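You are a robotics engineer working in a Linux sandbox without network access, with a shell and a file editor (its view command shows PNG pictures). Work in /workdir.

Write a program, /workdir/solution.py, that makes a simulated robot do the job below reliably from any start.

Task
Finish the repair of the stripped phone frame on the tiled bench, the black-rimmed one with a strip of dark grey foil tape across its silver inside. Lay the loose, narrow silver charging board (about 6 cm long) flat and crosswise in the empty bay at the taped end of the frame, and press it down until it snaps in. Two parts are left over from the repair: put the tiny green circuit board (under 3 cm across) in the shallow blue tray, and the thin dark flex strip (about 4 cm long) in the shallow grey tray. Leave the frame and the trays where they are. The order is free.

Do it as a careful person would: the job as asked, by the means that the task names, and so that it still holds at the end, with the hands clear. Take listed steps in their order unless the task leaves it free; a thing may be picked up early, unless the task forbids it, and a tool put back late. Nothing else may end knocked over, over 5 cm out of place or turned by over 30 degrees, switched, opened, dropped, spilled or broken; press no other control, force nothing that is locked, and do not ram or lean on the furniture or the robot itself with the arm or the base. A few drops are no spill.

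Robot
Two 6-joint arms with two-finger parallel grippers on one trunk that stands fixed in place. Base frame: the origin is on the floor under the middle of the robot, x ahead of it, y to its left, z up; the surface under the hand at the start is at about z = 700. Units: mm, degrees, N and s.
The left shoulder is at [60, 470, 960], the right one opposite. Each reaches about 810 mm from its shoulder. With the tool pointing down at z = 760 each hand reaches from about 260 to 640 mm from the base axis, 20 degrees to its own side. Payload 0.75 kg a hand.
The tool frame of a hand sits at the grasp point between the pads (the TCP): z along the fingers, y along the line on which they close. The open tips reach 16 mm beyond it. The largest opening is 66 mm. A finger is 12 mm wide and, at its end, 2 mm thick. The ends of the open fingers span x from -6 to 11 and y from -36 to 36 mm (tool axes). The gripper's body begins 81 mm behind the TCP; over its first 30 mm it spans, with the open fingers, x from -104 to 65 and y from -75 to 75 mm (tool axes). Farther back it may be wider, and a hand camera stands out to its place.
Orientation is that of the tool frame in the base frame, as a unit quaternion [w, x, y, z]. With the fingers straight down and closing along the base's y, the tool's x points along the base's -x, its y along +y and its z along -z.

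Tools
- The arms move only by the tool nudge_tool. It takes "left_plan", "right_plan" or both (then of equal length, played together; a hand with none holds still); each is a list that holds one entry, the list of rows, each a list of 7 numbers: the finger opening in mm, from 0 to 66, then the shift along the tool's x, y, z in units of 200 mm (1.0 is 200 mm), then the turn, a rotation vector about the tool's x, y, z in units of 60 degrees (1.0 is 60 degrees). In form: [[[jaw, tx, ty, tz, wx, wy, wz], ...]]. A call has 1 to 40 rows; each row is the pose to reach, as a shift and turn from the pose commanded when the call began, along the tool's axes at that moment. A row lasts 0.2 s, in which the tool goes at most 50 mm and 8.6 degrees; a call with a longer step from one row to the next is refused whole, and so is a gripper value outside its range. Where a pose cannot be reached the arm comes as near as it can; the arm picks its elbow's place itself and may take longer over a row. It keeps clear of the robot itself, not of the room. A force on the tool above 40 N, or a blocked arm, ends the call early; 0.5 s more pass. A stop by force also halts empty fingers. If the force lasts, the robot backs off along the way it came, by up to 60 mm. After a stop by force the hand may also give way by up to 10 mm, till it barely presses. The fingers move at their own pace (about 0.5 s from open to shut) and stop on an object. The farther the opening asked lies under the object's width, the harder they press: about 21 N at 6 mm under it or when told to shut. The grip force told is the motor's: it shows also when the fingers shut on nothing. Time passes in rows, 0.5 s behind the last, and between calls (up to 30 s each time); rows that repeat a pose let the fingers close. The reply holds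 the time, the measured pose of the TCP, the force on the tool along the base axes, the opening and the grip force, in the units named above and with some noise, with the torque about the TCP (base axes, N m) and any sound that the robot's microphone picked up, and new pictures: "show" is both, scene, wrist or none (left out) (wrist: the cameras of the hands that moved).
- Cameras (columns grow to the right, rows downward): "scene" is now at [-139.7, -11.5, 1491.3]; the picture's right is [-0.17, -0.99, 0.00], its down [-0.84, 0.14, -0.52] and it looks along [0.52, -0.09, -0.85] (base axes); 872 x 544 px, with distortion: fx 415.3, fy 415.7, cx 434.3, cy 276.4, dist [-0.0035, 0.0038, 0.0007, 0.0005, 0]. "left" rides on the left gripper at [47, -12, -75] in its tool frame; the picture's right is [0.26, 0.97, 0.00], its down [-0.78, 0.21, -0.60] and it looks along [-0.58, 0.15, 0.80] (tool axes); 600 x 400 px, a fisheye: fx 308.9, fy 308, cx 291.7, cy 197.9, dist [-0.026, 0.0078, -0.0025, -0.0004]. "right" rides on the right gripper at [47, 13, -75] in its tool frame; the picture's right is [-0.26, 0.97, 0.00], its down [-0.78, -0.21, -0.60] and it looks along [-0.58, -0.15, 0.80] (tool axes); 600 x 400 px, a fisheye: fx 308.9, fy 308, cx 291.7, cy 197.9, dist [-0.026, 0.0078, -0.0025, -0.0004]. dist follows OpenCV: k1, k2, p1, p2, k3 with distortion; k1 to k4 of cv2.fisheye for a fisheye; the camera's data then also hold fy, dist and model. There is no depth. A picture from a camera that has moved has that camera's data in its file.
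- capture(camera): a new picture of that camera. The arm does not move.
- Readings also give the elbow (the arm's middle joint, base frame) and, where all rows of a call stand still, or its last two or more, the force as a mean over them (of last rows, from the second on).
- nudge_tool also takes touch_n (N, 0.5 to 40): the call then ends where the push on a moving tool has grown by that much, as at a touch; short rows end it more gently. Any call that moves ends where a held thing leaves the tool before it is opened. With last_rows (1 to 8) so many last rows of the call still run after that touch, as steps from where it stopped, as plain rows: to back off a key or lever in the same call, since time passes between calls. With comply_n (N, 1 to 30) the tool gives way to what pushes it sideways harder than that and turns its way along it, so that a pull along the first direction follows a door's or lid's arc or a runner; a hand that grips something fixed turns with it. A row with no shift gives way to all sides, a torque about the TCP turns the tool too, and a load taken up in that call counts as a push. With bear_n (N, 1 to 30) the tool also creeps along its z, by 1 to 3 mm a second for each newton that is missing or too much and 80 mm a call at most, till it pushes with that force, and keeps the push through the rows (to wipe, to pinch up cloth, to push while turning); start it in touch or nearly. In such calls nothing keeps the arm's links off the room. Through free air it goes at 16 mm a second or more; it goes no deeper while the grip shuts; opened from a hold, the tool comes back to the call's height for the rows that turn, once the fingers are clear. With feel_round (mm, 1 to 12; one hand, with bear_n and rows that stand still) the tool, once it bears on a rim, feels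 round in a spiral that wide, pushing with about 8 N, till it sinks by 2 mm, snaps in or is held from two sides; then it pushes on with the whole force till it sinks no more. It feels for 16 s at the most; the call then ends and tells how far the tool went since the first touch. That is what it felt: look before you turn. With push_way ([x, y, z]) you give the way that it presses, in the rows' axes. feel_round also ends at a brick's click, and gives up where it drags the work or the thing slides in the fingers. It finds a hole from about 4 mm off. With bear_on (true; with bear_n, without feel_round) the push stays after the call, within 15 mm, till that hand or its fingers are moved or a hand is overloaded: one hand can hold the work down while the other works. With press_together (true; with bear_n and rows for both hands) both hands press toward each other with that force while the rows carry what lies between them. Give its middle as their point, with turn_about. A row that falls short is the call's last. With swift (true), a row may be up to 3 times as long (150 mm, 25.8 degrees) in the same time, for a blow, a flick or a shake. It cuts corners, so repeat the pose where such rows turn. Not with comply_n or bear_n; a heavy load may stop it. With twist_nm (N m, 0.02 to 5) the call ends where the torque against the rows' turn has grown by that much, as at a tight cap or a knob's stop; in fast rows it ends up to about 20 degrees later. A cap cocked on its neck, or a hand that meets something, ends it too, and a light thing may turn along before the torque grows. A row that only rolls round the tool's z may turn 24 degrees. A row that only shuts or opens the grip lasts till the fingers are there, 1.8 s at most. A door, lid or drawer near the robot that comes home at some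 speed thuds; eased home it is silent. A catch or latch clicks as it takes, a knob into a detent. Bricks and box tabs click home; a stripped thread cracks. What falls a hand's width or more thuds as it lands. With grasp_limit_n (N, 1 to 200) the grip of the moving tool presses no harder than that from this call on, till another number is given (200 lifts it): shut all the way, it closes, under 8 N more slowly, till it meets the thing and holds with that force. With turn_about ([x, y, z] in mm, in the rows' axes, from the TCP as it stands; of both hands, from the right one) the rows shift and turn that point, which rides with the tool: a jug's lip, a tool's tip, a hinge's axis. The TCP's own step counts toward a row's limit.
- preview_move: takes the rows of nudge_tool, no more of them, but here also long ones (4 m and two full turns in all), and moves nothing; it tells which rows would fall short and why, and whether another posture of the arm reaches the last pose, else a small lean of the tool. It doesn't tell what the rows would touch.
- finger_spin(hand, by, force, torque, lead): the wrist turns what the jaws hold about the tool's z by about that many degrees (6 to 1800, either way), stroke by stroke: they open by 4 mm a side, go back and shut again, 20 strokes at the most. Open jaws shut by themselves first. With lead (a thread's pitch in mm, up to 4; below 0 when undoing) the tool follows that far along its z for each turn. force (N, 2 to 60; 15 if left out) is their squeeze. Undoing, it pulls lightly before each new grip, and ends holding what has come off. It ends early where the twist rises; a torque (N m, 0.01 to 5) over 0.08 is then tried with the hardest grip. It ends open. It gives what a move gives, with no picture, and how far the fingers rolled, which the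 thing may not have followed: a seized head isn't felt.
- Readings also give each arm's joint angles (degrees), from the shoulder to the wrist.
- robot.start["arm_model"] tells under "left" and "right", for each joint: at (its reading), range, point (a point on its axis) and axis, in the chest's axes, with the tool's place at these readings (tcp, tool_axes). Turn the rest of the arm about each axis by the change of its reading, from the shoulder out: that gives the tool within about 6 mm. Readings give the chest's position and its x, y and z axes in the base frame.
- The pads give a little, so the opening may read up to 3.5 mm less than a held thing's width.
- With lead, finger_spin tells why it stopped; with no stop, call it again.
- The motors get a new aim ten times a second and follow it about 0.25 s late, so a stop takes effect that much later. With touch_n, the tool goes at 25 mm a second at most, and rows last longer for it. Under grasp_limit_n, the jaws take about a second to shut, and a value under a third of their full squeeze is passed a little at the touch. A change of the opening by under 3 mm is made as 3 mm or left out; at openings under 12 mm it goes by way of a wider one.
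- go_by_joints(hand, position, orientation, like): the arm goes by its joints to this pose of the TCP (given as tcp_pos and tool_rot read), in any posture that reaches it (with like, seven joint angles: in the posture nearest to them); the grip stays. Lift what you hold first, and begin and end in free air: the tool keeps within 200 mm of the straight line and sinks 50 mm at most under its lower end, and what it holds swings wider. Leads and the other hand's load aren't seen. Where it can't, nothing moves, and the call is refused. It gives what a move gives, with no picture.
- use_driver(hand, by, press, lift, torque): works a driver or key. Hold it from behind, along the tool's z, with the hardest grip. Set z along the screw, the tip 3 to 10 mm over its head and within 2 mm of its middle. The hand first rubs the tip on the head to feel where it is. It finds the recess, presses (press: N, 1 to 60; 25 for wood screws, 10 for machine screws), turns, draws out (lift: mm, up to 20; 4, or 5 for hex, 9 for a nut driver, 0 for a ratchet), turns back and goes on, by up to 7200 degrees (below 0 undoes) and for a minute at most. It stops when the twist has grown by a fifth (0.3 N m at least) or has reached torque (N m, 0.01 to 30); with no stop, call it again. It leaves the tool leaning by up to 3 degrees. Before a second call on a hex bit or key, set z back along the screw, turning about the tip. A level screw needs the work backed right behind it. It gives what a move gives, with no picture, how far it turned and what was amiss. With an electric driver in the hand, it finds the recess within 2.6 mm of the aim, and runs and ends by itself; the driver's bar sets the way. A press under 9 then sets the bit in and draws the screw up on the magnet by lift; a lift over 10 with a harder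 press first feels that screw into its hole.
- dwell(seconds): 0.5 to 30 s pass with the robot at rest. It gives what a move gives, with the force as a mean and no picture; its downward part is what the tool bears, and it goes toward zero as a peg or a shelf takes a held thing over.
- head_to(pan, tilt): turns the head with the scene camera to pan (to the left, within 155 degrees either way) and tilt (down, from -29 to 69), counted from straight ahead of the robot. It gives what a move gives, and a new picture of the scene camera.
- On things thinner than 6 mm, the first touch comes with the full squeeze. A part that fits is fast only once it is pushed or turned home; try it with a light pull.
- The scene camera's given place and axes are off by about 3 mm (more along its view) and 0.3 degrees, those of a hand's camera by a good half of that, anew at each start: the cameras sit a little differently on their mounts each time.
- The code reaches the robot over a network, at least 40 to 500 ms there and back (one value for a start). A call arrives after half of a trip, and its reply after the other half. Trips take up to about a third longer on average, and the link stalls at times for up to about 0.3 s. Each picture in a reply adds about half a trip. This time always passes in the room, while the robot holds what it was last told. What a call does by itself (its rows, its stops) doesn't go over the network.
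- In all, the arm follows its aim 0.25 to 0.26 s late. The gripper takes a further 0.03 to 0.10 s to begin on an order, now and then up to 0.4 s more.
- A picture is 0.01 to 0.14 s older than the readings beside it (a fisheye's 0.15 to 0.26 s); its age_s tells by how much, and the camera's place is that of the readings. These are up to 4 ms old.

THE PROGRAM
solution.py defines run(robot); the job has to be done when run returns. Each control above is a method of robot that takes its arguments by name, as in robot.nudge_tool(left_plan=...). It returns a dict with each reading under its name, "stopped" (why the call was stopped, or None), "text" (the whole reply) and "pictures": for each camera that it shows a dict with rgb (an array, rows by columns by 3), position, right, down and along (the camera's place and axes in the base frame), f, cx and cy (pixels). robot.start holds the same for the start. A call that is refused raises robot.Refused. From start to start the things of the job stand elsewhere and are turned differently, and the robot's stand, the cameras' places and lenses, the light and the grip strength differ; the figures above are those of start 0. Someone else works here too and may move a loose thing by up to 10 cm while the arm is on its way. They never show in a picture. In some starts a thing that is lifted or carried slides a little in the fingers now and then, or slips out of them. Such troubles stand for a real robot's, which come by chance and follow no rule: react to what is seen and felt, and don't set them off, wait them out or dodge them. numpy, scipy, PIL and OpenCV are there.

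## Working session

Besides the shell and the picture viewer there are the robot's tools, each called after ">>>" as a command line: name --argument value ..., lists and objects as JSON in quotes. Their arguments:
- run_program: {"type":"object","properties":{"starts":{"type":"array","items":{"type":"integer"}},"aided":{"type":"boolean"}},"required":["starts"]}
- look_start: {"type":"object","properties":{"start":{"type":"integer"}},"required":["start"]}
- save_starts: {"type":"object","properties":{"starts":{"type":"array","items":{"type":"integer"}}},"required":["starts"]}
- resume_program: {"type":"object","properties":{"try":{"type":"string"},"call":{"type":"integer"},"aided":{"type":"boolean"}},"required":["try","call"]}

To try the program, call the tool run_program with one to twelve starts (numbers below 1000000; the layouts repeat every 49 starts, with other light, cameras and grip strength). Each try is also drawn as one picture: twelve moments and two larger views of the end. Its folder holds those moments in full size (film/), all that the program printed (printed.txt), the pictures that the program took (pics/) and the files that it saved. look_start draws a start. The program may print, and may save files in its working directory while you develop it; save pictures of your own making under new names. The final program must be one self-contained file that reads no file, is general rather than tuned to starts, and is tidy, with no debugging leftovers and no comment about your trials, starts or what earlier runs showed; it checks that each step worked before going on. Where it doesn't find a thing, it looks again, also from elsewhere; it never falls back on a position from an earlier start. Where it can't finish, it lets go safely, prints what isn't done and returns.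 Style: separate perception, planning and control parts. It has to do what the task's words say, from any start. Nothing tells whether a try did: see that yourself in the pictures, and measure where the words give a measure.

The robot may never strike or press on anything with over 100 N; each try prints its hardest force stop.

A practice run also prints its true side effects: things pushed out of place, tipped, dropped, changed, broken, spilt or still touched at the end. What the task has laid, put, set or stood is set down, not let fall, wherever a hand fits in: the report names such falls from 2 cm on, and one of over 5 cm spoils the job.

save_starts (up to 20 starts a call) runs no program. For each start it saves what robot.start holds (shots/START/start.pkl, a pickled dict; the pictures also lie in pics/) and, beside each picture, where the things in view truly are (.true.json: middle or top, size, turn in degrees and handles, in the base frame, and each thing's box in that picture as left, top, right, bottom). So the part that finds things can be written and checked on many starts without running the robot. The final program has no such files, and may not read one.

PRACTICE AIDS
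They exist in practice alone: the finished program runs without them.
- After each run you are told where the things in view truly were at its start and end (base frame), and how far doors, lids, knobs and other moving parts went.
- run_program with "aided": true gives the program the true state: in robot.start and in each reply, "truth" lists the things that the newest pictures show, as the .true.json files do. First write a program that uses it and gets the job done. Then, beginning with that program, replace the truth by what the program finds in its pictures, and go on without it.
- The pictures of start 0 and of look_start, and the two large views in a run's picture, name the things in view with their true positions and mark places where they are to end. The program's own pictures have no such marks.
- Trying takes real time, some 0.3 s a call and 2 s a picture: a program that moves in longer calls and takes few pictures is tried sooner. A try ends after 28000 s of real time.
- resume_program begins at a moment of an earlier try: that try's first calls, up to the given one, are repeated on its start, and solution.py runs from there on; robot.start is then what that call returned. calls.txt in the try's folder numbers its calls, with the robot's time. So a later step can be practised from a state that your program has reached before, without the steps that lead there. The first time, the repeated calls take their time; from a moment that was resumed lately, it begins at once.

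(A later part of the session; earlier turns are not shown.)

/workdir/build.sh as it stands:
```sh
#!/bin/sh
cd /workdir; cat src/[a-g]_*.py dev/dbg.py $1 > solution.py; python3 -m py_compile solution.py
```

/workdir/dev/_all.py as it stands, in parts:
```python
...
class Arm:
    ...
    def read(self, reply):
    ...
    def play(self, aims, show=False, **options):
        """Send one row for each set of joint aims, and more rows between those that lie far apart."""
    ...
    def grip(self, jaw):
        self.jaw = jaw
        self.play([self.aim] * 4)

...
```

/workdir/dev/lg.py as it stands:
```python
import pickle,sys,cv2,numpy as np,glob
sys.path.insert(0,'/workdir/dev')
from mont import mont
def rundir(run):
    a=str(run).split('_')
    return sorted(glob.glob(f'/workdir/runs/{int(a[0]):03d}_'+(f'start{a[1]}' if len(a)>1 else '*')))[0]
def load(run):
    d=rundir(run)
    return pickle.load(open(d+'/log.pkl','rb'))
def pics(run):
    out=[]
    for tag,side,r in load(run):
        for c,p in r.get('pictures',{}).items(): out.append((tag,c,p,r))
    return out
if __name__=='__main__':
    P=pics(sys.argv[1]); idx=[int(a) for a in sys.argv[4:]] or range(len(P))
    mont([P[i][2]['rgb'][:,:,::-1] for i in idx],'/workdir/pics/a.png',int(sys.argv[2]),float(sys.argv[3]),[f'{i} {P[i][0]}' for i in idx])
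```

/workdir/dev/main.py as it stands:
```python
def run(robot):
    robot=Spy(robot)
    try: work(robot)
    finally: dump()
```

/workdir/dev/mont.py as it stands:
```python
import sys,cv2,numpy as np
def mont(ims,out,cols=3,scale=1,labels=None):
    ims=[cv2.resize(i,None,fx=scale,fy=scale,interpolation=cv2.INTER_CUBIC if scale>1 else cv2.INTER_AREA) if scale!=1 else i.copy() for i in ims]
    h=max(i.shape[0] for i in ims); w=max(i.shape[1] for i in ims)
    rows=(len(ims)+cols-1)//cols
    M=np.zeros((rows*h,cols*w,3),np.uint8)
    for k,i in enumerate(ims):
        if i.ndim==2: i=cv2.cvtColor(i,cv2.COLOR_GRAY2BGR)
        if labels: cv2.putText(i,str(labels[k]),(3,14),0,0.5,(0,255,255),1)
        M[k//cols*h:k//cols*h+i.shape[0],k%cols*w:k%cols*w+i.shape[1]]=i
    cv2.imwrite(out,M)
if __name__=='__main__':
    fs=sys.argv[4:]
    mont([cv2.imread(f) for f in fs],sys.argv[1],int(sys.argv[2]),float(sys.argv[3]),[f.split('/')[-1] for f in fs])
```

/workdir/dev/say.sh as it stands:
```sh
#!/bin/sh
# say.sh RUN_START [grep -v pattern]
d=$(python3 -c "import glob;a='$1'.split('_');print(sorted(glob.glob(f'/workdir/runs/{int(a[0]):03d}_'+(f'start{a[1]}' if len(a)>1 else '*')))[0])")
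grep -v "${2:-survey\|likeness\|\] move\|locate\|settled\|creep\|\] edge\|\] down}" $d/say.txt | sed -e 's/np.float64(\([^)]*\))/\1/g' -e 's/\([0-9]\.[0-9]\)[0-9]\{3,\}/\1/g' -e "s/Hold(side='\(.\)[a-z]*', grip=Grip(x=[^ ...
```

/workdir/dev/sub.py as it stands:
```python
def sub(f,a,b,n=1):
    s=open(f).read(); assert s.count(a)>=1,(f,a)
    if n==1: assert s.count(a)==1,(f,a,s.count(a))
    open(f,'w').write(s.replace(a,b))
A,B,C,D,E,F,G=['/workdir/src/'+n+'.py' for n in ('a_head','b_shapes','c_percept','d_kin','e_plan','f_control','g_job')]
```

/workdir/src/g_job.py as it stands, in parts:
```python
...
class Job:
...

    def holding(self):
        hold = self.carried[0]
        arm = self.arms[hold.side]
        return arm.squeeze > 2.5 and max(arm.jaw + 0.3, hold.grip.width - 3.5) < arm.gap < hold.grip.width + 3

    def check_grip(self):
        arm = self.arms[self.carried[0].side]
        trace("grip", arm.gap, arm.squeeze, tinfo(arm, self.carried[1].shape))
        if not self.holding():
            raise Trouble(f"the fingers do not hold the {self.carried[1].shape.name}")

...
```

```bash
cd /workdir; python3 - <<'E'
import sys; sys.path.insert(0,'dev')
from lg import *
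L=load('41_0')
for i in range(144,153):
    n,kw,r=L[i]; print(i,n,r['time'],kw.get('right_plan',[[[0]]])[0][0][0],r['right_finger_gap'],r['right_finger_force'],[t['centre'] for t in r['truth'] if 'flex' in t['name']])
E
cat runs/03[789]*/say.txt runs/04*/say.txt | grep "\] grip" | awk '{print int($3), int($4/2)*2}' | sort -n -k1,1 -k2,2 | uniq -c | tr '\n' ';'
```

```text
144 nudge_tool 390.8 14.8 14.8 0.1 [[350.0, -221.0, 701.0]]
145 nudge_tool 392.7 2.8 5.8 8.3 [[350.0, -220.0, 701.0]]
146 nudge_tool 395.3 2.8 5.8 9.0 [[350.0, -221.0, 707.0]]
147 nudge_tool 397.9 2.8 6.1 0.3 [[376.0, -222.0, 711.0]]
148 nudge_tool 399.1 2.8 5.8 9.9 [[376.0, -222.0, 711.0]]
149 nudge_tool 400.9 14.8 14.6 0.0 [[376.0, -221.0, 701.0]]
150 nudge_tool 404.0 14.8 14.6 0.0 [[376.0, -221.0, 701.0]]
151 nudge_tool 407.6 14.8 14.6 0.1 [[376.0, -221.0, 701.0]]
152 nudge_tool 409.0 66.0 66.0 0.0 [[376.0, -221.0, 701.0]]
      2 1 0;      1 2 0;      9 4 10;      5 4 12;      7 4 14;      9 5 6;      6 5 8;      7 5 10;      8 5 12;      4 5 14;      5 5 22;      5 5 32;      1 6 0;     16 7 12;     38 7 14;     26 7 16;     12 7 18;     13 7 20;     16 7 22;      7 7 24;     10 7 26;      5 8 10;      3 21 18;      1 22 6;      3 22 8;      8 22 10;     14 22 12;     10 22 14;      3 22 16;      3 22 18;
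```

```bash
cd /workdir/dev; python3 - <<'E'
from sub import *
sub(G,'''    def holding(self):
        hold = self.carried[0]
        arm = self.arms[hold.side]
        return arm.squeeze > 2.5 and max(arm.jaw + 0.3, hold.grip.width - 3.5) < arm.gap < hold.grip.width + 3
''','''    def holding(self):
        """Whether the fingers press on something as wide as the part. The grip may slacken for a moment."""
        hold = self.carried[0]
        arm = self.arms[hold.side]
        for _ in range(2):
            if arm.squeeze > 2.5 and max(arm.jaw + 0.3, hold.grip.width - 3.5) < arm.gap < hold.grip.width + 3:
                return True
            arm.play([arm.aim])
        return False
''')
E
cd ..; ./build.sh dev/main.py
```

```text
(no output)
```

>>> run_program --starts '[14,19,5,7,8,9,10,11,13,15]' --aided true

```text
start 14: the program ran to its end; ended at 625 s after 251 calls; force stops 0; side effects: none; picture: runs/042_start14/film.png
truly, at the start (base frame, mm): stripped phone frame middle [354.0, -51.0, 703.0], turned -159.0 degrees; small circuit board middle [262.0, 240.0, 701.0], turned -28.0 degrees; board tray top [453.0, 138.0, 702.0], turned 89.0 degrees; black flex strip middle [276.0, -140.0, 701.0], turned -164.0 degrees; scrap tray top [425.0, -277.0, 702.0], turned -110.0 degrees; blue board tray middle [453.0, 138.0, 712.0], turned 89.0 degrees; charging board middle [320.0, 80.0, 702.0], turned -90.0 degrees; foil tape strip middle [384.0, -23.0, 702.0], turned -159.0 degrees; grey scrap tray middle [425.0, -277.0, 712.0], turned -110.0 degrees; foil tape tail middle [391.0, -41.0, 702.0], turned to -0.2 degrees (shut 0.0, open 100.0); foil tape tail middle [397.0, -56.0, 702.0], turned to 0.2 degrees (shut 0.0, open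 100.0); empty red can middle [516.0, 404.0, 768.0], turned -132.0 degrees; white backlight panel middle [617.0, 276.0, 713.0], turned -128.0 degrees; small ivory phone shell middle [629.0, 251.0, 709.0], turned -95.0 degrees; black phone back cover middle [659.0, 217.0, 702.0], turned -52.0 degrees; half-peeled display middle [642.0, 304.0, 712.0], turned -122.0 degrees
truly, at the end (base frame, mm): stripped phone frame middle [352.0, -51.0, 703.0], turned -159.0 degrees; small circuit board middle [454.0, 123.0, 703.0], turned 5.0 degrees; board tray top [453.0, 138.0, 702.0], turned 89.0 degrees; black flex strip middle [431.0, -279.0, 703.0], turned -159.0 degrees; scrap tray top [427.0, -276.0, 702.0], turned -110.0 degrees; empty red can middle [516.0, 404.0, 768.0], turned -132.0 degrees; grey scrap tray middle [427.0, -276.0, 712.0], turned -110.0 degrees; blue board tray middle [453.0, 138.0, 712.0], turned 89.0 degrees; glue crumb middle [511.0, 327.0, 701.0], turned 60.0 degrees; gold phone back cover middle [759.0, -268.0, 961.0], turned -147.0 degrees; dark phone frame middle [771.0, -292.0, 955.0], turned -152.0 degrees; far board catch middle [422.0, -58.0, 703.0], slid to -0.0 (shut 0.0, open 1.0); foil tape tail middle [395.0, -56.0, 702.0], turned to 0.2 degrees (shut 0.0, open 100.0); white backlight panel middle [617.0, 276.0, 713.0], turned -128.0 degrees; foil tape tail middle [389.0, -41.0, 702.0], turned to -0.2 degrees (shut 0.0, open 100.0); small ivory phone shell middle [629.0, 251.0, 709.0], turned -95.0 degrees
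truly, parts that move: foil tape tail turns from 0 (shut) to 100 (open) degrees: -0.2 at the start, -0.2 to -0.2 on the way, -0.2 at the end; foil tape tail turns from 0 (shut) to 100 (open) degrees: 0.2 at the start, 0.2 to 0.2 on the way, 0.2 at the end; curved tweezers arm turns from 0 (shut) to 4 (open) degrees: -0 at the start, -0 to -0 on the way, -0 at the end; near board catch slides from 0 (shut) to 1 (open) mm: -0 at the start, -0 to -0 on the way, -0 at the end; far board catch slides from 0 (shut) to 1 (open) mm: -0 at the start, -0 to -0 on the way, -0 at the end; foil tape tail turns from 0 (shut) to 100 (open) degrees: -0.2 at the start, -0.2 to -0.2 on the way, -0.2 at the end; foil tape tail turns from 0 (shut) to 100 (open) degrees: 0.2 at the start, 0.2 to 0.2 on the way, 0.2 at the end; foil tape tail turns from 0 (shut) to 100 (open) degrees: -0.2 at the start, -0.2 to -0.2 on the way, -0.2 at the end

start 19: the program ran to its end; ended at 555 s after 245 calls; force stops 0; side effects: none; picture: runs/042_start19/film.png
truly, at the start (base frame, mm): stripped phone frame middle [413.0, -134.0, 703.0], turned -38.0 degrees; small circuit board middle [260.0, 66.0, 701.0], turned -81.0 degrees; board tray top [419.0, 192.0, 702.0], turned 82.0 degrees; black flex strip middle [272.0, -266.0, 701.0], turned 36.0 degrees; scrap tray top [455.0, -350.0, 702.0], turned -109.0 degrees; grey scrap tray middle [455.0, -350.0, 712.0], turned -109.0 degrees; charging board middle [320.0, 30.0, 702.0], turned -90.0 degrees; foil tape strip middle [373.0, -123.0, 702.0], turned -38.0 degrees; foil tape tail middle [385.0, -108.0, 702.0], turned to -0.2 degrees (shut 0.0, open 100.0); blue board tray middle [419.0, 192.0, 712.0], turned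 82.0 degrees; foil tape tail middle [395.0, -95.0, 702.0], turned to 0.2 degrees (shut 0.0, open 100.0); gold phone back cover middle [759.0, -318.0, 961.0], turned -147.0 degrees; dark phone frame middle [771.0, -342.0, 955.0], turned -152.0 degrees; empty red can middle [516.0, 354.0, 768.0], turned -132.0 degrees; curved tweezers arm middle [781.0, -125.0, 956.0], turned to -0.0 degrees (shut 0.0, open 4.0); curved tweezers middle [784.0, -136.0, 951.0], turned -55.0 degrees
truly, at the end (base frame, mm): stripped phone frame middle [413.0, -134.0, 703.0], turned -37.0 degrees; small circuit board middle [411.0, 200.0, 703.0], turned -174.0 degrees; board tray top [419.0, 190.0, 702.0], turned 82.0 degrees; black flex strip middle [456.0, -346.0, 703.0], turned 21.0 degrees; scrap tray top [457.0, -349.0, 702.0], turned -109.0 degrees; empty red can middle [516.0, 354.0, 768.0], turned -132.0 degrees; blue board tray middle [419.0, 190.0, 712.0], turned 82.0 degrees; grey scrap tray middle [457.0, -349.0, 712.0], turned -109.0 degrees; foil tape strip middle [373.0, -124.0, 702.0], turned -37.0 degrees; foil tape tail middle [385.0, -108.0, 702.0], turned to -0.2 degrees (shut 0.0, open 100.0); gold phone back cover middle [759.0, -318.0, 961.0], turned -147.0 degrees; charging board middle [363.0, -97.0, 704.0], turned -37.0 degrees; foil tape tail middle [394.0, -96.0, 702.0], turned to 0.2 degrees (shut 0.0, open 100.0); dark phone frame middle [771.0, -342.0, 955.0], turned -152.0 degrees; white backlight panel middle [617.0, 226.0, 713.0], turned -128.0 degrees; curved tweezers arm middle [781.0, -125.0, 956.0], turned to -0.0 degrees (shut 0.0, open 4.0)
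truly, parts that move: foil tape tail turns from 0 (shut) to 100 (open) degrees: -0.2 at the start, -0.2 to -0.2 on the way, -0.2 at the end; foil tape tail turns from 0 (shut) to 100 (open) degrees: 0.2 at the start, 0.2 to 0.2 on the way, 0.2 at the end; curved tweezers arm turns from 0 (shut) to 4 (open) degrees: -0 at the start, -0 to -0 on the way, -0 at the end; far board catch slides from 0 (shut) to 1 (open) mm: -0 at the start, -0 to -0 on the way, -0 at the end; near board catch slides from 0 (shut) to 1 (open) mm: -0 at the start, -0 to 0.8 on the way, -0 at the end; foil tape tail turns from 0 (shut) to 100 (open) degrees: 0.2 at the start, 0.2 to 0.2 on the way, 0.2 at the end; foil tape tail turns from 0 (shut) to 100 (open) degrees: -0.2 at the start, -0.2 to -0.2 on the way, -0.2 at the end; foil tape tail turns from 0 (shut) to 100 (open) degrees: 0.2 at the start, 0.2 to 0.2 on the way, 0.2 at the end

start 5: the program ran to its end; ended at 548 s after 231 calls; force stops 1, the hardest at 40 N; side effects: none; picture: runs/042_start5/film.png
truly, at the start (base frame, mm): stripped phone frame middle [496.0, -62.0, 703.0], turned -29.0 degrees; small circuit board middle [317.0, 104.0, 701.0], turned 99.0 degrees; board tray top [500.0, 120.0, 702.0], turned -90.0 degrees; black flex strip middle [336.0, -265.0, 701.0], turned -37.0 degrees; scrap tray top [489.0, -319.0, 702.0], turned -96.0 degrees; grey scrap tray middle [489.0, -319.0, 712.0], turned -96.0 degrees; blue board tray middle [500.0, 120.0, 712.0], turned -90.0 degrees; charging board middle [370.0, 30.0, 702.0], turned -90.0 degrees; foil tape tail middle [472.0, -26.0, 702.0], turned to 0.2 degrees (shut 0.0, open 100.0); foil tape tail middle [465.0, -40.0, 702.0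], turned to -0.2 degrees (shut 0.0, open 100.0); foil tape strip middle [455.0, -58.0, 702.0], turned -29.0 degrees; empty red can middle [566.0, 354.0, 768.0], turned -132.0 degrees; white backlight panel middle [667.0, 226.0, 713.0], turned -128.0 degrees; small ivory phone shell middle [679.0, 201.0, 709.0], turned -95.0 degrees; half-peeled display middle [692.0, 254.0, 712.0], turned -122.0 degrees; black phone back cover middle [709.0, 167.0, 702.0], turned -52.0 degrees
truly, at the end (base frame, mm): stripped phone frame middle [495.0, -63.0, 703.0], turned -29.0 degrees; small circuit board middle [509.0, 127.0, 703.0], turned -54.0 degrees; board tray top [500.0, 120.0, 702.0], turned -90.0 degrees; black flex strip middle [497.0, -314.0, 703.0], turned 25.0 degrees; scrap tray top [490.0, -318.0, 702.0], turned -96.0 degrees; empty red can middle [566.0, 354.0, 768.0], turned -132.0 degrees; grey scrap tray middle [490.0, -318.0, 712.0], turned -96.0 degrees; blue board tray middle [500.0, 120.0, 712.0], turned -90.0 degrees; near board catch middle [425.0, -61.0, 703.0], slid to -0.0 (shut 0.0, open 1.0); foil tape strip middle [454.0, -58.0, 702.0], turned -29.0 degrees; charging board middle [440.0, -33.0, 704.0], turned -29.0 degrees; foil tape tail middle [464.0, -41.0, 702.0], turned to -0.2 degrees (shut 0.0, open 100.0); foil tape tail middle [472.0, -27.0, 702.0], turned to 0.2 degrees (shut 0.0, open 100.0); gold phone back cover middle [809.0, -318.0, 961.0], turned -147.0 degrees; far board catch middle [456.0, -5.0, 703.0], slid to -0.0 (shut 0.0, open 1.0); white backlight panel middle [667.0, 226.0, 713.0], turned -128.0 degrees
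truly, parts that move: foil tape tail turns from 0 (shut) to 100 (open) degrees: 0.2 at the start, 0.2 to 0.2 on the way, 0.2 at the end; foil tape tail turns from 0 (shut) to 100 (open) degrees: -0.2 at the start, -0.2 to -0.2 on the way, -0.2 at the end; far board catch slides from 0 (shut) to 1 (open) mm: -0 at the start, -0 to -0 on the way, -0 at the end; near board catch slides from 0 (shut) to 1 (open) mm: -0 at the start, -0 to -0 on the way, -0 at the end; foil tape tail turns from 0 (shut) to 100 (open) degrees: -0.2 at the start, -0.2 to -0.2 on the way, -0.2 at the end; foil tape tail turns from 0 (shut) to 100 (open) degrees: -0.2 at the start, -0.2 to -0.2 on the way, -0.2 at the end; foil tape tail turns from 0 (shut) to 100 (open) degrees: 0.2 at the start, 0.2 to 0.2 on the way, 0.2 at the end; foil tape tail turns from 0 (shut) to 100 (open) degrees: -0.2 at the start, -0.2 to -0.2 on the way, -0.2 at the end

start 7: the program ran to its end; ended at 438 s after 166 calls; force stops 0; side effects: none; picture: runs/042_start7/film.png
truly, at the start (base frame, mm): stripped phone frame middle [403.0, -36.0, 703.0], turned -34.0 degrees; small circuit board middle [319.0, 261.0, 701.0], turned -48.0 degrees; board tray top [478.0, 253.0, 702.0], turned 2.0 degrees; black flex strip middle [280.0, -167.0, 701.0], turned 148.0 degrees; scrap tray top [432.0, -257.0, 702.0], turned -80.0 degrees; blue board tray middle [478.0, 253.0, 712.0], turned 2.0 degrees; grey scrap tray middle [432.0, -257.0, 712.0], turned -80.0 degrees; foil tape strip middle [362.0, -28.0, 702.0], turned -34.0 degrees; near board catch middle [333.0, -28.0, 703.0], slid to -0.0 (shut 0.0, open 1.0); foil tape tail middle [374.0, -12.0, 702.0], turned to -0.2 degrees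 (shut 0.0, open 100.0); empty red can middle [566.0, 404.0, 768.0], turned -132.0 degrees; foil tape tail middle [382.0, 2.0, 702.0], turned to 0.2 degrees (shut 0.0, open 100.0); charging board middle [370.0, 80.0, 702.0], turned -90.0 degrees; white backlight panel middle [667.0, 276.0, 713.0], turned -128.0 degrees; small ivory phone shell middle [679.0, 251.0, 709.0], turned -95.0 degrees; white tablet back cover middle [681.0, 322.0, 707.0], turned -89.0 degrees
truly, at the end (base frame, mm): stripped phone frame middle [402.0, -36.0, 703.0], turned -34.0 degrees; small circuit board middle [484.0, 262.0, 703.0], turned -175.0 degrees; board tray top [478.0, 253.0, 702.0], turned 2.0 degrees; black flex strip middle [438.0, -254.0, 703.0], turned -155.0 degrees; scrap tray top [434.0, -259.0, 702.0], turned -80.0 degrees; grey scrap tray middle [434.0, -259.0, 712.0], turned -80.0 degrees; blue board tray middle [478.0, 253.0, 712.0], turned 2.0 degrees; empty red can middle [566.0, 404.0, 768.0], turned -132.0 degrees; foil tape strip middle [361.0, -28.0, 702.0], turned -34.0 degrees; foil tape tail middle [372.0, -11.0, 702.0], turned to -0.2 degrees (shut 0.0, open 100.0); foil tape tail middle [381.0, 2.0, 702.0], turned to 0.2 degrees (shut 0.0, open 100.0); charging board middle [350.0, -1.0, 704.0], turned -34.0 degrees; gold phone back cover middle [809.0, -268.0, 961.0], turned -147.0 degrees; white backlight panel middle [667.0, 276.0, 713.0], turned -128.0 degrees
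truly, parts that move: near board catch slides from 0 (shut) to 1 (open) mm: -0 at the start, -0 to -0 on the way, -0 at the end; foil tape tail turns from 0 (shut) to 100 (open) degrees: -0.2 at the start, -0.2 to -0.2 on the way, -0.2 at the end; foil tape tail turns from 0 (shut) to 100 (open) degrees: 0.2 at the start, 0.2 to 0.2 on the way, 0.2 at the end; far board catch slides from 0 (shut) to 1 (open) mm: -0 at the start, -0 to -0 on the way, -0 at the end; foil tape tail turns from 0 (shut) to 100 (open) degrees: -0.2 at the start, -0.2 to -0.2 on the way, -0.2 at the end; foil tape tail turns from 0 (shut) to 100 (open) degrees: 0.2 at the start, 0.2 to 0.2 on the way, 0.2 at the end; foil tape tail turns from 0 (shut) to 100 (open) degrees: -0.2 at the start, -0.2 to -0.2 on the way, -0.2 at the end; foil tape tail turns from 0 (shut) to 100 (open) degrees: 0.2 at the start, 0.2 to 0.2 on the way, 0.2 at the end

start 8: the program ran to its end; ended at 493 s after 190 calls; force stops 0; side effects: none; picture: runs/042_start8/film.png
truly, at the start (base frame, mm): stripped phone frame middle [431.0, -6.0, 703.0], turned -157.0 degrees; small circuit board middle [310.0, 190.0, 701.0], turned 29.0 degrees; board tray top [496.0, 256.0, 702.0], turned -99.0 degrees; black flex strip middle [340.0, -128.0, 701.0], turned -65.0 degrees; scrap tray top [487.0, -215.0, 702.0], turned -51.0 degrees; charging board middle [370.0, 130.0, 702.0], turned -90.0 degrees; blue board tray middle [496.0, 256.0, 712.0], turned -99.0 degrees; foil tape strip middle [460.0, 24.0, 702.0], turned -157.0 degrees; foil tape tail middle [468.0, 5.0, 702.0], turned to -0.2 degrees (shut 0.0, open 100.0); grey scrap tray middle [487.0, -215.0, 712.0], turned -51.0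 degrees; foil tape tail middle [474.0, -10.0, 702.0], turned to 0.2 degrees (shut 0.0, open 100.0); empty red can middle [566.0, 454.0, 768.0], turned -132.0 degrees; white backlight panel middle [667.0, 326.0, 713.0], turned -128.0 degrees; small ivory phone shell middle [679.0, 301.0, 709.0], turned -95.0 degrees; black phone back cover middle [709.0, 267.0, 702.0], turned -52.0 degrees; half-peeled display middle [692.0, 354.0, 712.0], turned -122.0 degrees
truly, at the end (base frame, mm): stripped phone frame middle [433.0, -4.0, 703.0], turned -157.0 degrees; small circuit board middle [505.0, 270.0, 703.0], turned -173.0 degrees; board tray top [497.0, 255.0, 702.0], turned -99.0 degrees; black flex strip middle [491.0, -207.0, 703.0], turned 22.0 degrees; scrap tray top [488.0, -214.0, 702.0], turned -51.0 degrees; blue board tray middle [497.0, 255.0, 712.0], turned -99.0 degrees; grey scrap tray middle [488.0, -214.0, 712.0], turned -51.0 degrees; empty red can middle [566.0, 454.0, 768.0], turned -132.0 degrees; foil tape strip middle [461.0, 26.0, 702.0], turned -157.0 degrees; gold phone back cover middle [809.0, -218.0, 961.0], turned -147.0 degrees; charging board middle [490.0, 21.0, 704.0], turned -155.0 degrees; foil tape tail middle [469.0, 7.0, 702.0], turned to -0.2 degrees (shut 0.0, open 100.0); foil tape tail middle [475.0, -7.0, 702.0], turned to 0.2 degrees (shut 0.0, open 100.0)
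truly, parts that move: foil tape tail turns from 0 (shut) to 100 (open) degrees: -0.2 at the start, -0.2 to -0.2 on the way, -0.2 at the end; foil tape tail turns from 0 (shut) to 100 (open) degrees: 0.2 at the start, 0.2 to 0.2 on the way, 0.2 at the end; near board catch slides from 0 (shut) to 1 (open) mm: -0 at the start, -0 to -0 on the way, -0 at the end; far board catch slides from 0 (shut) to 1 (open) mm: -0 at the start, -0 to -0 on the way, -0 at the end; foil tape tail turns from 0 (shut) to 100 (open) degrees: -0.2 at the start, -0.2 to -0.2 on the way, -0.2 at the end; foil tape tail turns from 0 (shut) to 100 (open) degrees: -0.2 at the start, -0.2 to -0.2 on the way, -0.2 at the end; foil tape tail turns from 0 (shut) to 100 (open) degrees: 0.2 at the start, 0.2 to 0.2 on the way, 0.2 at the end; foil tape tail turns from 0 (shut) to 100 (open) degrees: 0.2 at the start, 0.2 to 0.2 on the way, 0.2 at the end

start 9: the program ran to its end; ended at 430 s after 174 calls; force stops 0; side effects: none; picture: runs/042_start9/film.png
truly, at the start (base frame, mm): stripped phone frame middle [414.0, -119.0, 703.0], turned -32.0 degrees; small circuit board middle [335.0, 137.0, 701.0], turned -81.0 degrees; board tray top [480.0, 112.0, 702.0], turned 97.0 degrees; black flex strip middle [295.0, -322.0, 701.0], turned -153.0 degrees; scrap tray top [438.0, -385.0, 702.0], turned 14.0 degrees; blue board tray middle [480.0, 112.0, 712.0], turned 97.0 degrees; charging board middle [370.0, 30.0, 702.0], turned -90.0 degrees; grey scrap tray middle [438.0, -385.0, 712.0], turned 14.0 degrees; foil tape tail middle [392.0, -82.0, 702.0], turned to 0.2 degrees (shut 0.0, open 100.0); foil tape tail middle [384.0, -96.0, 702.0], turned to -0.2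 degrees (shut 0.0, open 100.0); foil tape strip middle [373.0, -113.0, 702.0], turned -32.0 degrees; empty red can middle [566.0, 354.0, 768.0], turned -132.0 degrees; white backlight panel middle [667.0, 226.0, 713.0], turned -128.0 degrees; small ivory phone shell middle [679.0, 201.0, 709.0], turned -95.0 degrees; black phone back cover middle [709.0, 167.0, 702.0], turned -52.0 degrees; half-peeled display middle [692.0, 254.0, 712.0], turned -122.0 degrees
truly, at the end (base frame, mm): stripped phone frame middle [412.0, -122.0, 703.0], turned -30.0 degrees; small circuit board middle [487.0, 111.0, 703.0], turned -84.0 degrees; board tray top [480.0, 112.0, 702.0], turned 97.0 degrees; black flex strip middle [440.0, -386.0, 703.0], turned -162.0 degrees; scrap tray top [439.0, -385.0, 702.0], turned 14.0 degrees; empty red can middle [566.0, 354.0, 768.0], turned -132.0 degrees; grey scrap tray middle [439.0, -385.0, 712.0], turned 14.0 degrees; foil tape strip middle [371.0, -116.0, 702.0], turned -30.0 degrees; blue board tray middle [480.0, 112.0, 712.0], turned 97.0 degrees; foil tape tail middle [381.0, -99.0, 702.0], turned to -0.2 degrees (shut 0.0, open 100.0); charging board middle [358.0, -90.0, 704.0], turned -32.0 degrees; foil tape tail middle [389.0, -85.0, 702.0], turned to 0.2 degrees (shut 0.0, open 100.0); far board catch middle [374.0, -63.0, 703.0], slid to -0.0 (shut 0.0, open 1.0); gold phone back cover middle [809.0, -318.0, 961.0], turned -147.0 degrees; white backlight panel middle [667.0, 226.0, 713.0], turned -128.0 degrees
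truly, parts that move: foil tape tail turns from 0 (shut) to 100 (open) degrees: 0.2 at the start, 0.2 to 0.2 on the way, 0.2 at the end; foil tape tail turns from 0 (shut) to 100 (open) degrees: -0.2 at the start, -0.2 to -0.2 on the way, -0.2 at the end; far board catch slides from 0 (shut) to 1 (open) mm: -0 at the start, -0 to -0 on the way, -0 at the end; near board catch slides from 0 (shut) to 1 (open) mm: -0 at the start, -0 to -0 on the way, -0 at the end; foil tape tail turns from 0 (shut) to 100 (open) degrees: -0.2 at the start, -0.2 to -0.2 on the way, -0.2 at the end; foil tape tail turns from 0 (shut) to 100 (open) degrees: 0.2 at the start, 0.2 to 0.2 on the way, 0.2 at the end; foil tape tail turns from 0 (shut) to 100 (open) degrees: -0.2 at the start, -0.2 to -0.2 on the way, -0.2 at the end; foil tape tail turns from 0 (shut) to 100 (open) degrees: 0.2 at the start, 0.2 to 0.2 on the way, 0.2 at the end

start 10: the program ran to its end; ended at 508 s after 194 calls; force stops 0; side effects: none; picture: runs/042_start10/film.png
truly, at the start (base frame, mm): stripped phone frame middle [413.0, 16.0, 703.0], turned -173.0 degrees; small circuit board middle [317.0, 232.0, 701.0], turned -97.0 degrees; board tray top [467.0, 216.0, 702.0], turned -174.0 degrees; black flex strip middle [331.0, -147.0, 701.0], turned 162.0 degrees; scrap tray top [489.0, -168.0, 702.0], turned -83.0 degrees; grey scrap tray middle [489.0, -168.0, 712.0], turned -83.0 degrees; foil tape tail middle [453.0, 1.0, 702.0], turned to 0.2 degrees (shut 0.0, open 100.0); foil tape tail middle [451.0, 17.0, 702.0], turned to -0.2 degrees (shut 0.0, open 100.0); charging board middle [370.0, 130.0, 702.0], turned -90.0 degrees; blue board tray middle [467.0,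 216.0, 712.0], turned -174.0 degrees; foil tape strip middle [449.0, 36.0, 702.0], turned -173.0 degrees; empty red can middle [566.0, 454.0, 768.0], turned -132.0 degrees; white backlight panel middle [667.0, 326.0, 713.0], turned -128.0 degrees; gold phone back cover middle [809.0, -218.0, 961.0], turned -147.0 degrees; narrow charger lead tip middle [593.0, -443.0, 703.0], turned 179.0 degrees; small ivory phone shell middle [679.0, 301.0, 709.0], turned -95.0 degrees
truly, at the end (base frame, mm): stripped phone frame middle [410.0, 18.0, 703.0], turned -172.0 degrees; small circuit board middle [472.0, 221.0, 703.0], turned -170.0 degrees; board tray top [468.0, 215.0, 702.0], turned -174.0 degrees; black flex strip middle [492.0, -165.0, 703.0], turned -179.0 degrees; scrap tray top [490.0, -167.0, 702.0], turned -83.0 degrees; blue board tray middle [468.0, 215.0, 712.0], turned -174.0 degrees; grey scrap tray middle [490.0, -167.0, 712.0], turned -83.0 degrees; empty red can middle [566.0, 454.0, 768.0], turned -132.0 degrees; near board catch middle [468.0, 58.0, 703.0], slid to -0.0 (shut 0.0, open 1.0); foil tape strip middle [446.0, 39.0, 702.0], turned -172.0 degrees; charging board middle [472.0, 27.0, 704.0], turned -174.0 degrees; foil tape tail middle [448.0, 19.0, 702.0], turned to -0.2 degrees (shut 0.0, open 100.0); gold phone back cover middle [809.0, -218.0, 961.0], turned -147.0 degrees; foil tape tail middle [451.0, 4.0, 702.0], turned to 0.2 degrees (shut 0.0, open 100.0)
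truly, parts that move: foil tape tail turns from 0 (shut) to 100 (open) degrees: 0.2 at the start, 0.2 to 0.2 on the way, 0.2 at the end; foil tape tail turns from 0 (shut) to 100 (open) degrees: -0.2 at the start, -0.2 to -0.2 on the way, -0.2 at the end; far board catch slides from 0 (shut) to 1 (open) mm: -0 at the start, -0 to -0 on the way, -0 at the end; near board catch slides from 0 (shut) to 1 (open) mm: -0 at the start, -0 to -0 on the way, -0 at the end; foil tape tail turns from 0 (shut) to 100 (open) degrees: -0.2 at the start, -0.2 to -0.2 on the way, -0.2 at the end; foil tape tail turns from 0 (shut) to 100 (open) degrees: 0.2 at the start, 0.2 to 0.2 on the way, 0.2 at the end; foil tape tail turns from 0 (shut) to 100 (open) degrees: -0.2 at the start, -0.2 to -0.2 on the way, -0.2 at the end; foil tape tail turns from 0 (shut) to 100 (open) degrees: 0.2 at the start, 0.2 to 0.2 on the way, 0.2 at the end

start 11: the program ran to its end; ended at 654 s after 262 calls; force stops 0; side effects: none; picture: runs/042_start11/film.png
truly, at the start (base frame, mm): stripped phone frame middle [487.0, 26.0, 703.0], turned 57.0 degrees; small circuit board middle [313.0, 185.0, 701.0], turned 1.0 degrees; board tray top [511.0, 247.0, 702.0], turned 90.0 degrees; black flex strip middle [347.0, -203.0, 701.0], turned -123.0 degrees; scrap tray top [539.0, -307.0, 702.0], turned -178.0 degrees; blue board tray middle [511.0, 247.0, 712.0], turned 90.0 degrees; charging board middle [420.0, 130.0, 702.0], turned -90.0 degrees; foil tape strip middle [480.0, -15.0, 702.0], turned 57.0 degrees; foil tape tail middle [463.0, -4.0, 702.0], turned to -0.2 degrees (shut 0.0, open 100.0); foil tape tail middle [449.0, 5.0, 702.0], turned to 0.2 degrees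 (shut 0.0, open 100.0); grey scrap tray middle [539.0, -307.0, 712.0], turned -178.0 degrees; empty red can middle [616.0, 454.0, 768.0], turned -132.0 degrees; white backlight panel middle [717.0, 326.0, 713.0], turned -128.0 degrees; small ivory phone shell middle [729.0, 301.0, 709.0], turned -95.0 degrees; half-peeled display middle [742.0, 354.0, 712.0], turned -122.0 degrees; white tablet back cover middle [731.0, 372.0, 707.0], turned -89.0 degrees
truly, at the end (base frame, mm): stripped phone frame middle [487.0, 24.0, 703.0], turned 56.0 degrees; small circuit board middle [518.0, 251.0, 703.0], turned -176.0 degrees; board tray top [511.0, 247.0, 702.0], turned 90.0 degrees; black flex strip middle [538.0, -304.0, 703.0], turned -157.0 degrees; scrap tray top [539.0, -307.0, 702.0], turned -178.0 degrees; blue board tray middle [511.0, 247.0, 712.0], turned 90.0 degrees; grey scrap tray middle [539.0, -307.0, 712.0], turned -178.0 degrees; empty red can middle [616.0, 454.0, 768.0], turned -132.0 degrees; charging board middle [452.0, -27.0, 704.0], turned 56.0 degrees; foil tape tail middle [449.0, 4.0, 702.0], turned to 0.2 degrees (shut 0.0, open 100.0); foil tape strip middle [479.0, -16.0, 702.0], turned 56.0 degrees; foil tape tail middle [462.0, -5.0, 702.0], turned to -0.2 degrees (shut 0.0, open 100.0)
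truly, parts that move: foil tape tail turns from 0 (shut) to 100 (open) degrees: -0.2 at the start, -0.2 to -0.2 on the way, -0.2 at the end; foil tape tail turns from 0 (shut) to 100 (open) degrees: 0.2 at the start, 0.2 to 0.2 on the way, 0.2 at the end; far board catch slides from 0 (shut) to 1 (open) mm: -0 at the start, -0 to -0 on the way, -0 at the end; near board catch slides from 0 (shut) to 1 (open) mm: -0 at the start, -0 to 0.6 on the way, -0 at the end; foil tape tail turns from 0 (shut) to 100 (open) degrees: -0.2 at the start, -0.2 to -0.2 on the way, -0.2 at the end; foil tape tail turns from 0 (shut) to 100 (open) degrees: 0.2 at the start, 0.2 to 0.2 on the way, 0.2 at the end; foil tape tail turns from 0 (shut) to 100 (open) degrees: -0.2 at the start, -0.2 to -0.2 on the way, -0.2 at the end; foil tape tail turns from 0 (shut) to 100 (open) degrees: 0.2 at the start, 0.2 to 0.2 on the way, 0.2 at the end

start 13: the program ran to its end; ended at 553 s after 228 calls; force stops 1, the hardest at 40 N; side effects: none; picture: runs/042_start13/film.png
truly, at the start (base frame, mm): stripped phone frame middle [412.0, -19.0, 703.0], turned 64.0 degrees; small circuit board middle [342.0, 167.0, 701.0], turned 38.0 degrees; board tray top [440.0, 230.0, 702.0], turned -94.0 degrees; black flex strip middle [288.0, -182.0, 701.0], turned -177.0 degrees; scrap tray top [453.0, -323.0, 702.0], turned 32.0 degrees; blue board tray middle [440.0, 230.0, 712.0], turned -94.0 degrees; charging board middle [370.0, 80.0, 702.0], turned -90.0 degrees; grey scrap tray middle [453.0, -323.0, 712.0], turned 32.0 degrees; foil tape strip middle [410.0, -60.0, 702.0], turned 64.0 degrees; foil tape tail middle [392.0, -51.0, 702.0], turned to -0.2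 degrees (shut 0.0, open 100.0); foil tape tail middle [377.0, -44.0, 702.0], turned to 0.2 degrees (shut 0.0, open 100.0); empty red can middle [566.0, 404.0, 768.0], turned -132.0 degrees; white backlight panel middle [667.0, 276.0, 713.0], turned -128.0 degrees; small ivory phone shell middle [679.0, 251.0, 709.0], turned -95.0 degrees; gold phone back cover middle [809.0, -268.0, 961.0], turned -147.0 degrees; half-peeled display middle [692.0, 304.0, 712.0], turned -122.0 degrees
truly, at the end (base frame, mm): stripped phone frame middle [413.0, -22.0, 703.0], turned 66.0 degrees; small circuit board middle [453.0, 241.0, 703.0], turned -175.0 degrees; board tray top [442.0, 230.0, 702.0], turned -94.0 degrees; black flex strip middle [456.0, -320.0, 703.0], turned -157.0 degrees; scrap tray top [454.0, -323.0, 702.0], turned 32.0 degrees; blue board tray middle [442.0, 230.0, 712.0], turned -94.0 degrees; grey scrap tray middle [454.0, -323.0, 712.0], turned 32.0 degrees; empty red can middle [566.0, 404.0, 768.0], turned -132.0 degrees; charging board middle [387.0, -79.0, 704.0], turned 65.0 degrees; foil tape strip middle [412.0, -63.0, 702.0], turned 66.0 degrees; foil tape tail middle [394.0, -55.0, 702.0], turned to -0.2 degrees (shut 0.0, open 100.0); foil tape tail middle [379.0, -48.0, 702.0], turned to 0.2 degrees (shut 0.0, open 100.0); gold phone back cover middle [809.0, -268.0, 961.0], turned -147.0 degrees; white backlight panel middle [667.0, 276.0, 713.0], turned -128.0 degrees
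truly, parts that move: foil tape tail turns from 0 (shut) to 100 (open) degrees: -0.2 at the start, -0.2 to -0.2 on the way, -0.2 at the end; foil tape tail turns from 0 (shut) to 100 (open) degrees: 0.2 at the start, 0.2 to 0.2 on the way, 0.2 at the end; curved tweezers arm turns from 0 (shut) to 4 (open) degrees: -0 at the start, -0 to -0 on the way, -0 at the end; far board catch slides from 0 (shut) to 1 (open) mm: -0 at the start, -0 to 0.4 on the way, -0 at the end; near board catch slides from 0 (shut) to 1 (open) mm: -0 at the start, -0 to 0.7 on the way, -0 at the end; foil tape tail turns from 0 (shut) to 100 (open) degrees: 0.2 at the start, 0.2 to 0.2 on the way, 0.2 at the end; foil tape tail turns from 0 (shut) to 100 (open) degrees: -0.2 at the start, -0.2 to -0.2 on the way, -0.2 at the end; foil tape tail turns from 0 (shut) to 100 (open) degrees: 0.2 at the start, 0.2 to 0.2 on the way, 0.2 at the end

start 15: the program ran to its end; ended at 554 s after 208 calls; force stops 0; side effects: none; picture: runs/042_start15/film.png
truly, at the start (base frame, mm): stripped phone frame middle [381.0, -30.0, 703.0], turned 8.0 degrees; small circuit board middle [320.0, 182.0, 701.0], turned 50.0 degrees; board tray top [474.0, 194.0, 702.0], turned -85.0 degrees; black flex strip middle [375.0, -238.0, 701.0], turned -36.0 degrees; scrap tray top [436.0, -359.0, 702.0], turned 166.0 degrees; grey scrap tray middle [436.0, -359.0, 712.0], turned 166.0 degrees; blue board tray middle [474.0, 194.0, 712.0], turned -85.0 degrees; charging board middle [370.0, 30.0, 702.0], turned -90.0 degrees; foil tape tail middle [341.0, -15.0, 702.0], turned to 0.2 degrees (shut 0.0, open 100.0); foil tape tail middle [343.0, -31.0, 702.0], turned to -0.2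 degrees (shut 0.0, open 100.0); gold phone back cover middle [809.0, -318.0, 961.0], turned -147.0 degrees; foil tape strip middle [346.0, -51.0, 702.0], turned 8.0 degrees; dark phone frame middle [821.0, -342.0, 955.0], turned -152.0 degrees; empty red can middle [566.0, 354.0, 768.0], turned -132.0 degrees; narrow charger lead tip middle [593.0, -543.0, 703.0], turned 179.0 degrees; wide charger lead tip middle [659.0, -518.0, 703.0], turned 135.0 degrees
truly, at the end (base frame, mm): stripped phone frame middle [382.0, -30.0, 703.0], turned 8.0 degrees; small circuit board middle [478.0, 195.0, 703.0], turned -175.0 degrees; board tray top [476.0, 192.0, 702.0], turned -84.0 degrees; black flex strip middle [434.0, -362.0, 703.0], turned 22.0 degrees; scrap tray top [438.0, -358.0, 702.0], turned 166.0 degrees; empty red can middle [566.0, 354.0, 768.0], turned -132.0 degrees; blue board tray middle [476.0, 192.0, 712.0], turned -84.0 degrees; grey scrap tray middle [438.0, -358.0, 712.0], turned 166.0 degrees; foil tape strip middle [346.0, -51.0, 702.0], turned 8.0 degrees; charging board middle [320.0, -38.0, 704.0], turned 8.0 degrees; foil tape tail middle [343.0, -31.0, 702.0], turned to -0.2 degrees (shut 0.0, open 100.0); foil tape tail middle [341.0, -15.0, 702.0], turned to 0.2 degrees (shut 0.0, open 100.0); gold phone back cover middle [809.0, -318.0, 961.0], turned -147.0 degrees; white backlight panel middle [667.0, 226.0, 713.0], turned -128.0 degrees
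truly, parts that move: foil tape tail turns from 0 (shut) to 100 (open) degrees: 0.2 at the start, 0.2 to 0.2 on the way, 0.2 at the end; foil tape tail turns from 0 (shut) to 100 (open) degrees: -0.2 at the start, -0.2 to -0.2 on the way, -0.2 at the end; curved tweezers arm turns from 0 (shut) to 4 (open) degrees: -0 at the start, -0 to -0 on the way, -0 at the end; far board catch slides from 0 (shut) to 1 (open) mm: -0 at the start, -0 to -0 on the way, -0 at the end; near board catch slides from 0 (shut) to 1 (open) mm: -0 at the start, -0 to -0 on the way, -0 at the end; foil tape tail turns from 0 (shut) to 100 (open) degrees: -0.2 at the start, -0.2 to -0.2 on the way, -0.2 at the end; foil tape tail turns from 0 (shut) to 100 (open) degrees: 0.2 at the start, 0.2 to 0.2 on the way, 0.2 at the end; foil tape tail turns from 0 (shut) to 100 (open) degrees: -0.2 at the start, -0.2 to -0.2 on the way, -0.2 at the end
```

```bash
cd /workdir/dev; cat > ck.py <<'E'
# end state of each start of a run from the logged truth
import sys,glob,pickle,re,numpy as np
for d in sorted(glob.glob(f'/workdir/runs/{int(sys.argv[1]):03d}_*'),key=lambda s:int(s.split('start')[1])):
    L=pickle.load(open(d+'/log.pkl','rb')); T={}; snaps=[]
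    for i,(n,kw,r) in enumerate(L):
        tt={t['name']:t for t in r.get('truth',[])}
        if 'charging board' in tt and 'stripped phone frame' in tt: pair=tt['charging board'],tt['stripped phone frame']
        T.update(tt)
        if r.get('heard'): snaps.append((i,r['heard']))
    s=f"{d.split('start')[1]:>3} t{L[-1][2]['time']:.0f} heard {snaps}"
    if T:
        b,f=pair; a=np.radians(f['yaw']); v=np.array(b['centre'])-f['centre']
        s+=f" board({v[0]*np.cos(a)+v[1]*np.sin(a)+62.5:.1f},{-v[0]*np.sin(a)+v[1]*np.cos(a):.1f}) {b['foot_top_z']} t{b['tilt']} strip t{T['black flex strip']['tilt']} green t{T['small circuit board']['tilt']}"
    print(s,open(d+'/printed.txt').read().strip()[:200])
    for l in open(d+'/say.txt'):
        if 'TROUBLE' in l or 'UNSEEN' in l: print('      ',l.strip()[:120])
E
python3 ck.py 42
```

```text
  5 t548 heard [(58, 'snap')] board(-0.1,-0.4) [702.0, 706.0] t0 strip t0 green t0 
       [113] TROUBLE Trouble('the right arm was stopped: stopped in row 7 (right hand): the force on the tool passed its limit 
  7 t438 heard [(42, 'snap')] board(-0.2,-0.1) [702.0, 706.0] t0 strip t0 green t0 
  8 t493 heard [(50, 'snap')] board(0.3,-0.7) [702.0, 706.0] t0 strip t0 green t0 
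  9 t430 heard [(43, 'snap')] board(-0.3,0.7) [702.0, 706.0] t0 strip t0 green t0 
       [110] TROUBLE Lost('the green board is not where it was')
 10 t508 heard [(41, 'snap')] board(-0.1,-0.3) [702.0, 706.0] t0 strip t0 green t0 
 11 t654 heard [(80, 'snap'), (82, 'pop'), (83, 'snap')] board(0.6,0.5) [702.0, 705.0] t0 strip t0 green t0 
 13 t553 heard [(90, 'snap')] board(-0.1,0.6) [702.0, 706.0] t0 strip t0 green t0 
       [127] TROUBLE Trouble('the right arm was stopped: stopped in row 6 (right hand): the force on the tool passed its limit 
 14 t625 heard [(40, 'snap')] board(-0.8,-0.3) [702.0, 706.0] t0 strip t0 green t0 
 15 t554 heard [(60, 'snap')] board(-0.0,0.7) [702.0, 706.0] t0 strip t0 green t0 
 19 t555 heard [(38, 'snap')] board(0.3,-0.5) [702.0, 706.0] t0 strip t0 green t0 
```

```bash
cd /workdir; dev/say.sh 42_11 | awk -F'[][]' '$2>=45 && $2<=90' | grep -v "track\|lower"| cut -c1-160; for a in "42_5 108 114" "42_13 122 128" "42_9 105 118"; do set -- $a; echo == $1; dev/say.sh $1 "survey\|\] likeness" | awk -F'[][]' -v a=$2 -v b=$3 '$2>=a && $2<=b' | cut -c1-140; done
```

```text
[49] saw charging board(369.7,-34.2,182.2) err(-1.3,-0.2,3)
[51] pinch 702.41
[53] pinch 702.09
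[55] grip 7.5 19.1 T(370.0,-33.0,702.0,y179,t0)
[56] grip 7.5 18.7 T(369.0,-33.0,713.0,y-180,t0)
[60] grip 7.5 18.5 T(449.0,-23.0,729.0,y143,t2)
[60] saw phone frame(484.8,26.6,59.3) err(-2.2,0.6,2)
[60] over bay [ 4.44 -0.92 26.05] -3.93 T 0.7 5.2 z[727.0, 732.0] yaw-4.0 tilt2 []
[62] grip 7.5 18.5 T(453.0,-25.0,716.0,y147,t1)
[62] saw phone frame(484.6,26.7,59.5) err(-2.4,0.7,3)
[62] over bay [ 0.66 -0.74 13.02] -0.11 T 1.2 0.7 z[714.0, 719.0] yaw0.0 tilt1 []
[74] grip 7.5 18.7 T(452.0,-27.0,708.0,y147,t1)
[74] saw phone frame(484.5,26.6,59.5) err(-2.5,0.6,2)
[74] over bay [0.64 1. 4.78] 0.14 T -1.0 0.5 z[705.0, 711.0] yaw0.0 tilt1 [('near', -0.0)]
[81] SOUND ['heard: snap']
[81] press 10.0 [4.02 3.52 9.29] 704.14 T -0.2 -0.1 z[702.0, 706.0] yaw0.0 tilt0 [('near', -0.0)]
[82] pressed [ 0.36 0.55 -0.28 -0.18 -0.28 -0.27] [6. 6.9 0.6] T -0.2 -0.1 z[702.0, 706.0] yaw0.0 tilt0 [('near', -0.0)]
[83] SOUND ['heard: pop']
[84] SOUND ['heard: snap']
[86] saw phone frame(484.7,25.0,58.9) err(-2.3,1.0,3)
[86] saw charging board(452.4,-28.5,149.5) err(0.4,-1.5,4)
[86] inspect [ 0.13 -0.04 0.08] 0.6
[86] inspect [ 0.13 -0.04 0.08] 0.6
[86] inspect [ 0.13 -0.04 0.08] 0.6
== 42_5
[108] edge 0.91 237.88 0.81 241.43 -0.0
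[108] locate 0 flex strip(256.6,-271.7,-1.9) like 0.9 seen 0.72 matched 0.93 [ 0.37 -0.87 -0.73] [0.5 1.36 0.5 ]
[108] saw flex strip(256.6,-271.7,-1.9) err(0.6,-1.7,-1)
[108] edge 0.91 237.88 0.83 241.43 -0.0
[108] EDGE 241.43 lean -12.0 inside 15.13 T(256.0,-270.0,701.0,y-1,t0)
[108] SHOVE r g1.8 w0.0, flip=0.0, lean=-12.0) flex strip(250.4,-271.7,-1.9)
[109] move right [ 255.27 -271.79 708.32] miss [-1.81 -1.12 -0.41]
[110] settled 1 [ 0.51 0.29 -0.89 0.13 -0.14 -0.1 ]
[111] down [-0.29 -0.47 0.28] [-0.01 0.02 0.21] [-6.13 -5.02 11.59]
[112] STOPPED stopped in row 7 (right hand): the force on the tool passed its limit at 40 N (the readings are from after the stop); the comm
[113] TROUBLE Trouble('the right arm was stopped: stopped in row 7 (right hand): the force on the tool passed its limit at 40 N (the reading
[114] move right [ 254.6 -272.16 722.84] miss [ 0.6 0.41 -0.9 ]
== 42_13
[122] move right [ 255.96 -183.49 716.22] miss [-0.73 0.32 -0.29]
[122] shoved flex strip(258.2,-183.4,179.3) err(-1.8,-0.4,-1)
[123] edge 0.9 236.82 0.88 239.58 0.4
[123] locate 0 flex strip(258.6,-183.4,179.4) like 0.95 seen 0.87 matched 0.91 [ 0.11 -1.1 0.04] [0.6 1.35 0.41]
[123] saw flex strip(258.6,-183.4,179.4) err(-1.4,-0.4,-1)
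[123] edge 0.91 236.83 0.89 239.58 -0.0
[123] EDGE 239.58 lean -12.0 inside 19.0 T(260.0,-183.0,701.0,y-180,t0)
[123] SHOVE r g-179.4 w0.0, flip=0.0, lean=-12.0) flex strip(248.6,-183.4,179.4)
[124] move right [ 257.28 -183.43 708.32] miss [ 0.19 0.13 -0.04]
[124] settled 0 [-0.19 -0.13 -0.96 0.04 -0.21 0.27]
[125] down [-0.61 -0. -0.44] [-0.16 0.21 -0.26] [-4.86 -5.97 7.22]
[126] STOPPED stopped in row 6 (right hand): the force on the tool passed its limit at 40 N (the readings are from after the stop); the comm
[127] TROUBLE Trouble('the right arm was stopped: stopped in row 6 (right hand): the force on the tool passed its limit at 40 N (the reading
[128] move right [ 255.75 -183.41 722.09] miss [-0.76 0.33 -0.77]
== 42_9
[106] move left [342. 138. 770.] miss [-1.72 -0.1 0.38]
[107] move left [342. 138. 745.] miss [ 0.01 -0.19 -0.04]
[108] locate 0 green board(336.9,141.6,277.3) like 0.92 seen 1.0 matched 0.75 [-0.78 -0.22 -0.3 ] [0.51 1.97 2.28]
[108] locate 0 green board(336.9,141.6,277.3) like 0.92 seen 1.0 matched 0.75 [-0.78 -0.22 -0.3 ] [0.51 1.97 2.28]
[108] saw green board(336.9,141.6,277.3) err(1.9,4.6,4)
[108] SHOVE l g90.0 w26.9, flip=0.0, lean=0.0) green board(335.5,142.5,180.0)
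[109] move left [332.84 142.19 714. ] miss [-0.11 0.5 -0.35]
[110] locate 0 green board(338.0,141.4,278.9) like 0.45 seen 1.0 matched 0.06 [ 0.13 -0.31 -0.77] [1.24 1.94 2.11]
[110] locate 0 green board(338.0,141.4,278.9) like 0.45 seen 1.0 matched 0.06 [ 0.13 -0.31 -0.77] [1.24 1.94 2.11]
[110] TROUBLE Lost('the green board is not where it was')
[111] move left [332.6 142.88 770. ] miss [-0.27 -0.35 -0.33]
[112] move left [310.85 172.58 790. ] miss [-0.37 0.29 -0.06]
[113] locate 0 green board(319.3,232.6,281.5) like 0.85 seen 1.0 matched 0.88 [ 0.87 -0.82 -0.96] [1.99 1.39 1.42]
[114] move left [304.4 246.25 770. ] miss [-1.05 0.15 -0.03]
[115] move left [304.4 246.25 745. ] miss [0.54 0.03 0.16]
[116] locate 0 green board(324.4,233.3,281.7) like 0.79 seen 1.0 matched 0.77 [-0.02 -0.53 -0.67] [0.71 0.76 0.76]
[116] locate 0 green board(324.4,233.3,281.7) like 0.79 seen 1.0 matched 0.77 [-0.02 -0.53 -0.67] [0.71 0.76 0.76]
[116] found green board(324.4,233.3,281.7) ['err(3.4,7.3,5)', 'err(-10.6,96.3,9)']
[117] move left [324.42 233.25 745. ] miss [ 0.12 -0.22 -0.11]
[118] locate 0 green board(324.1,229.4,281.5) like 0.85 seen 1.0 matched 0.85 [-0.93 -0.79 -1.54] [0.36 1.13 1.14]
[118] saw green board(324.1,229.4,281.5) err(3.1,3.4,5)
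[118] SHOVE l g90.0 w26.9, flip=0.0, lean=0.0) green board(322.5,230.2,180.0)
```

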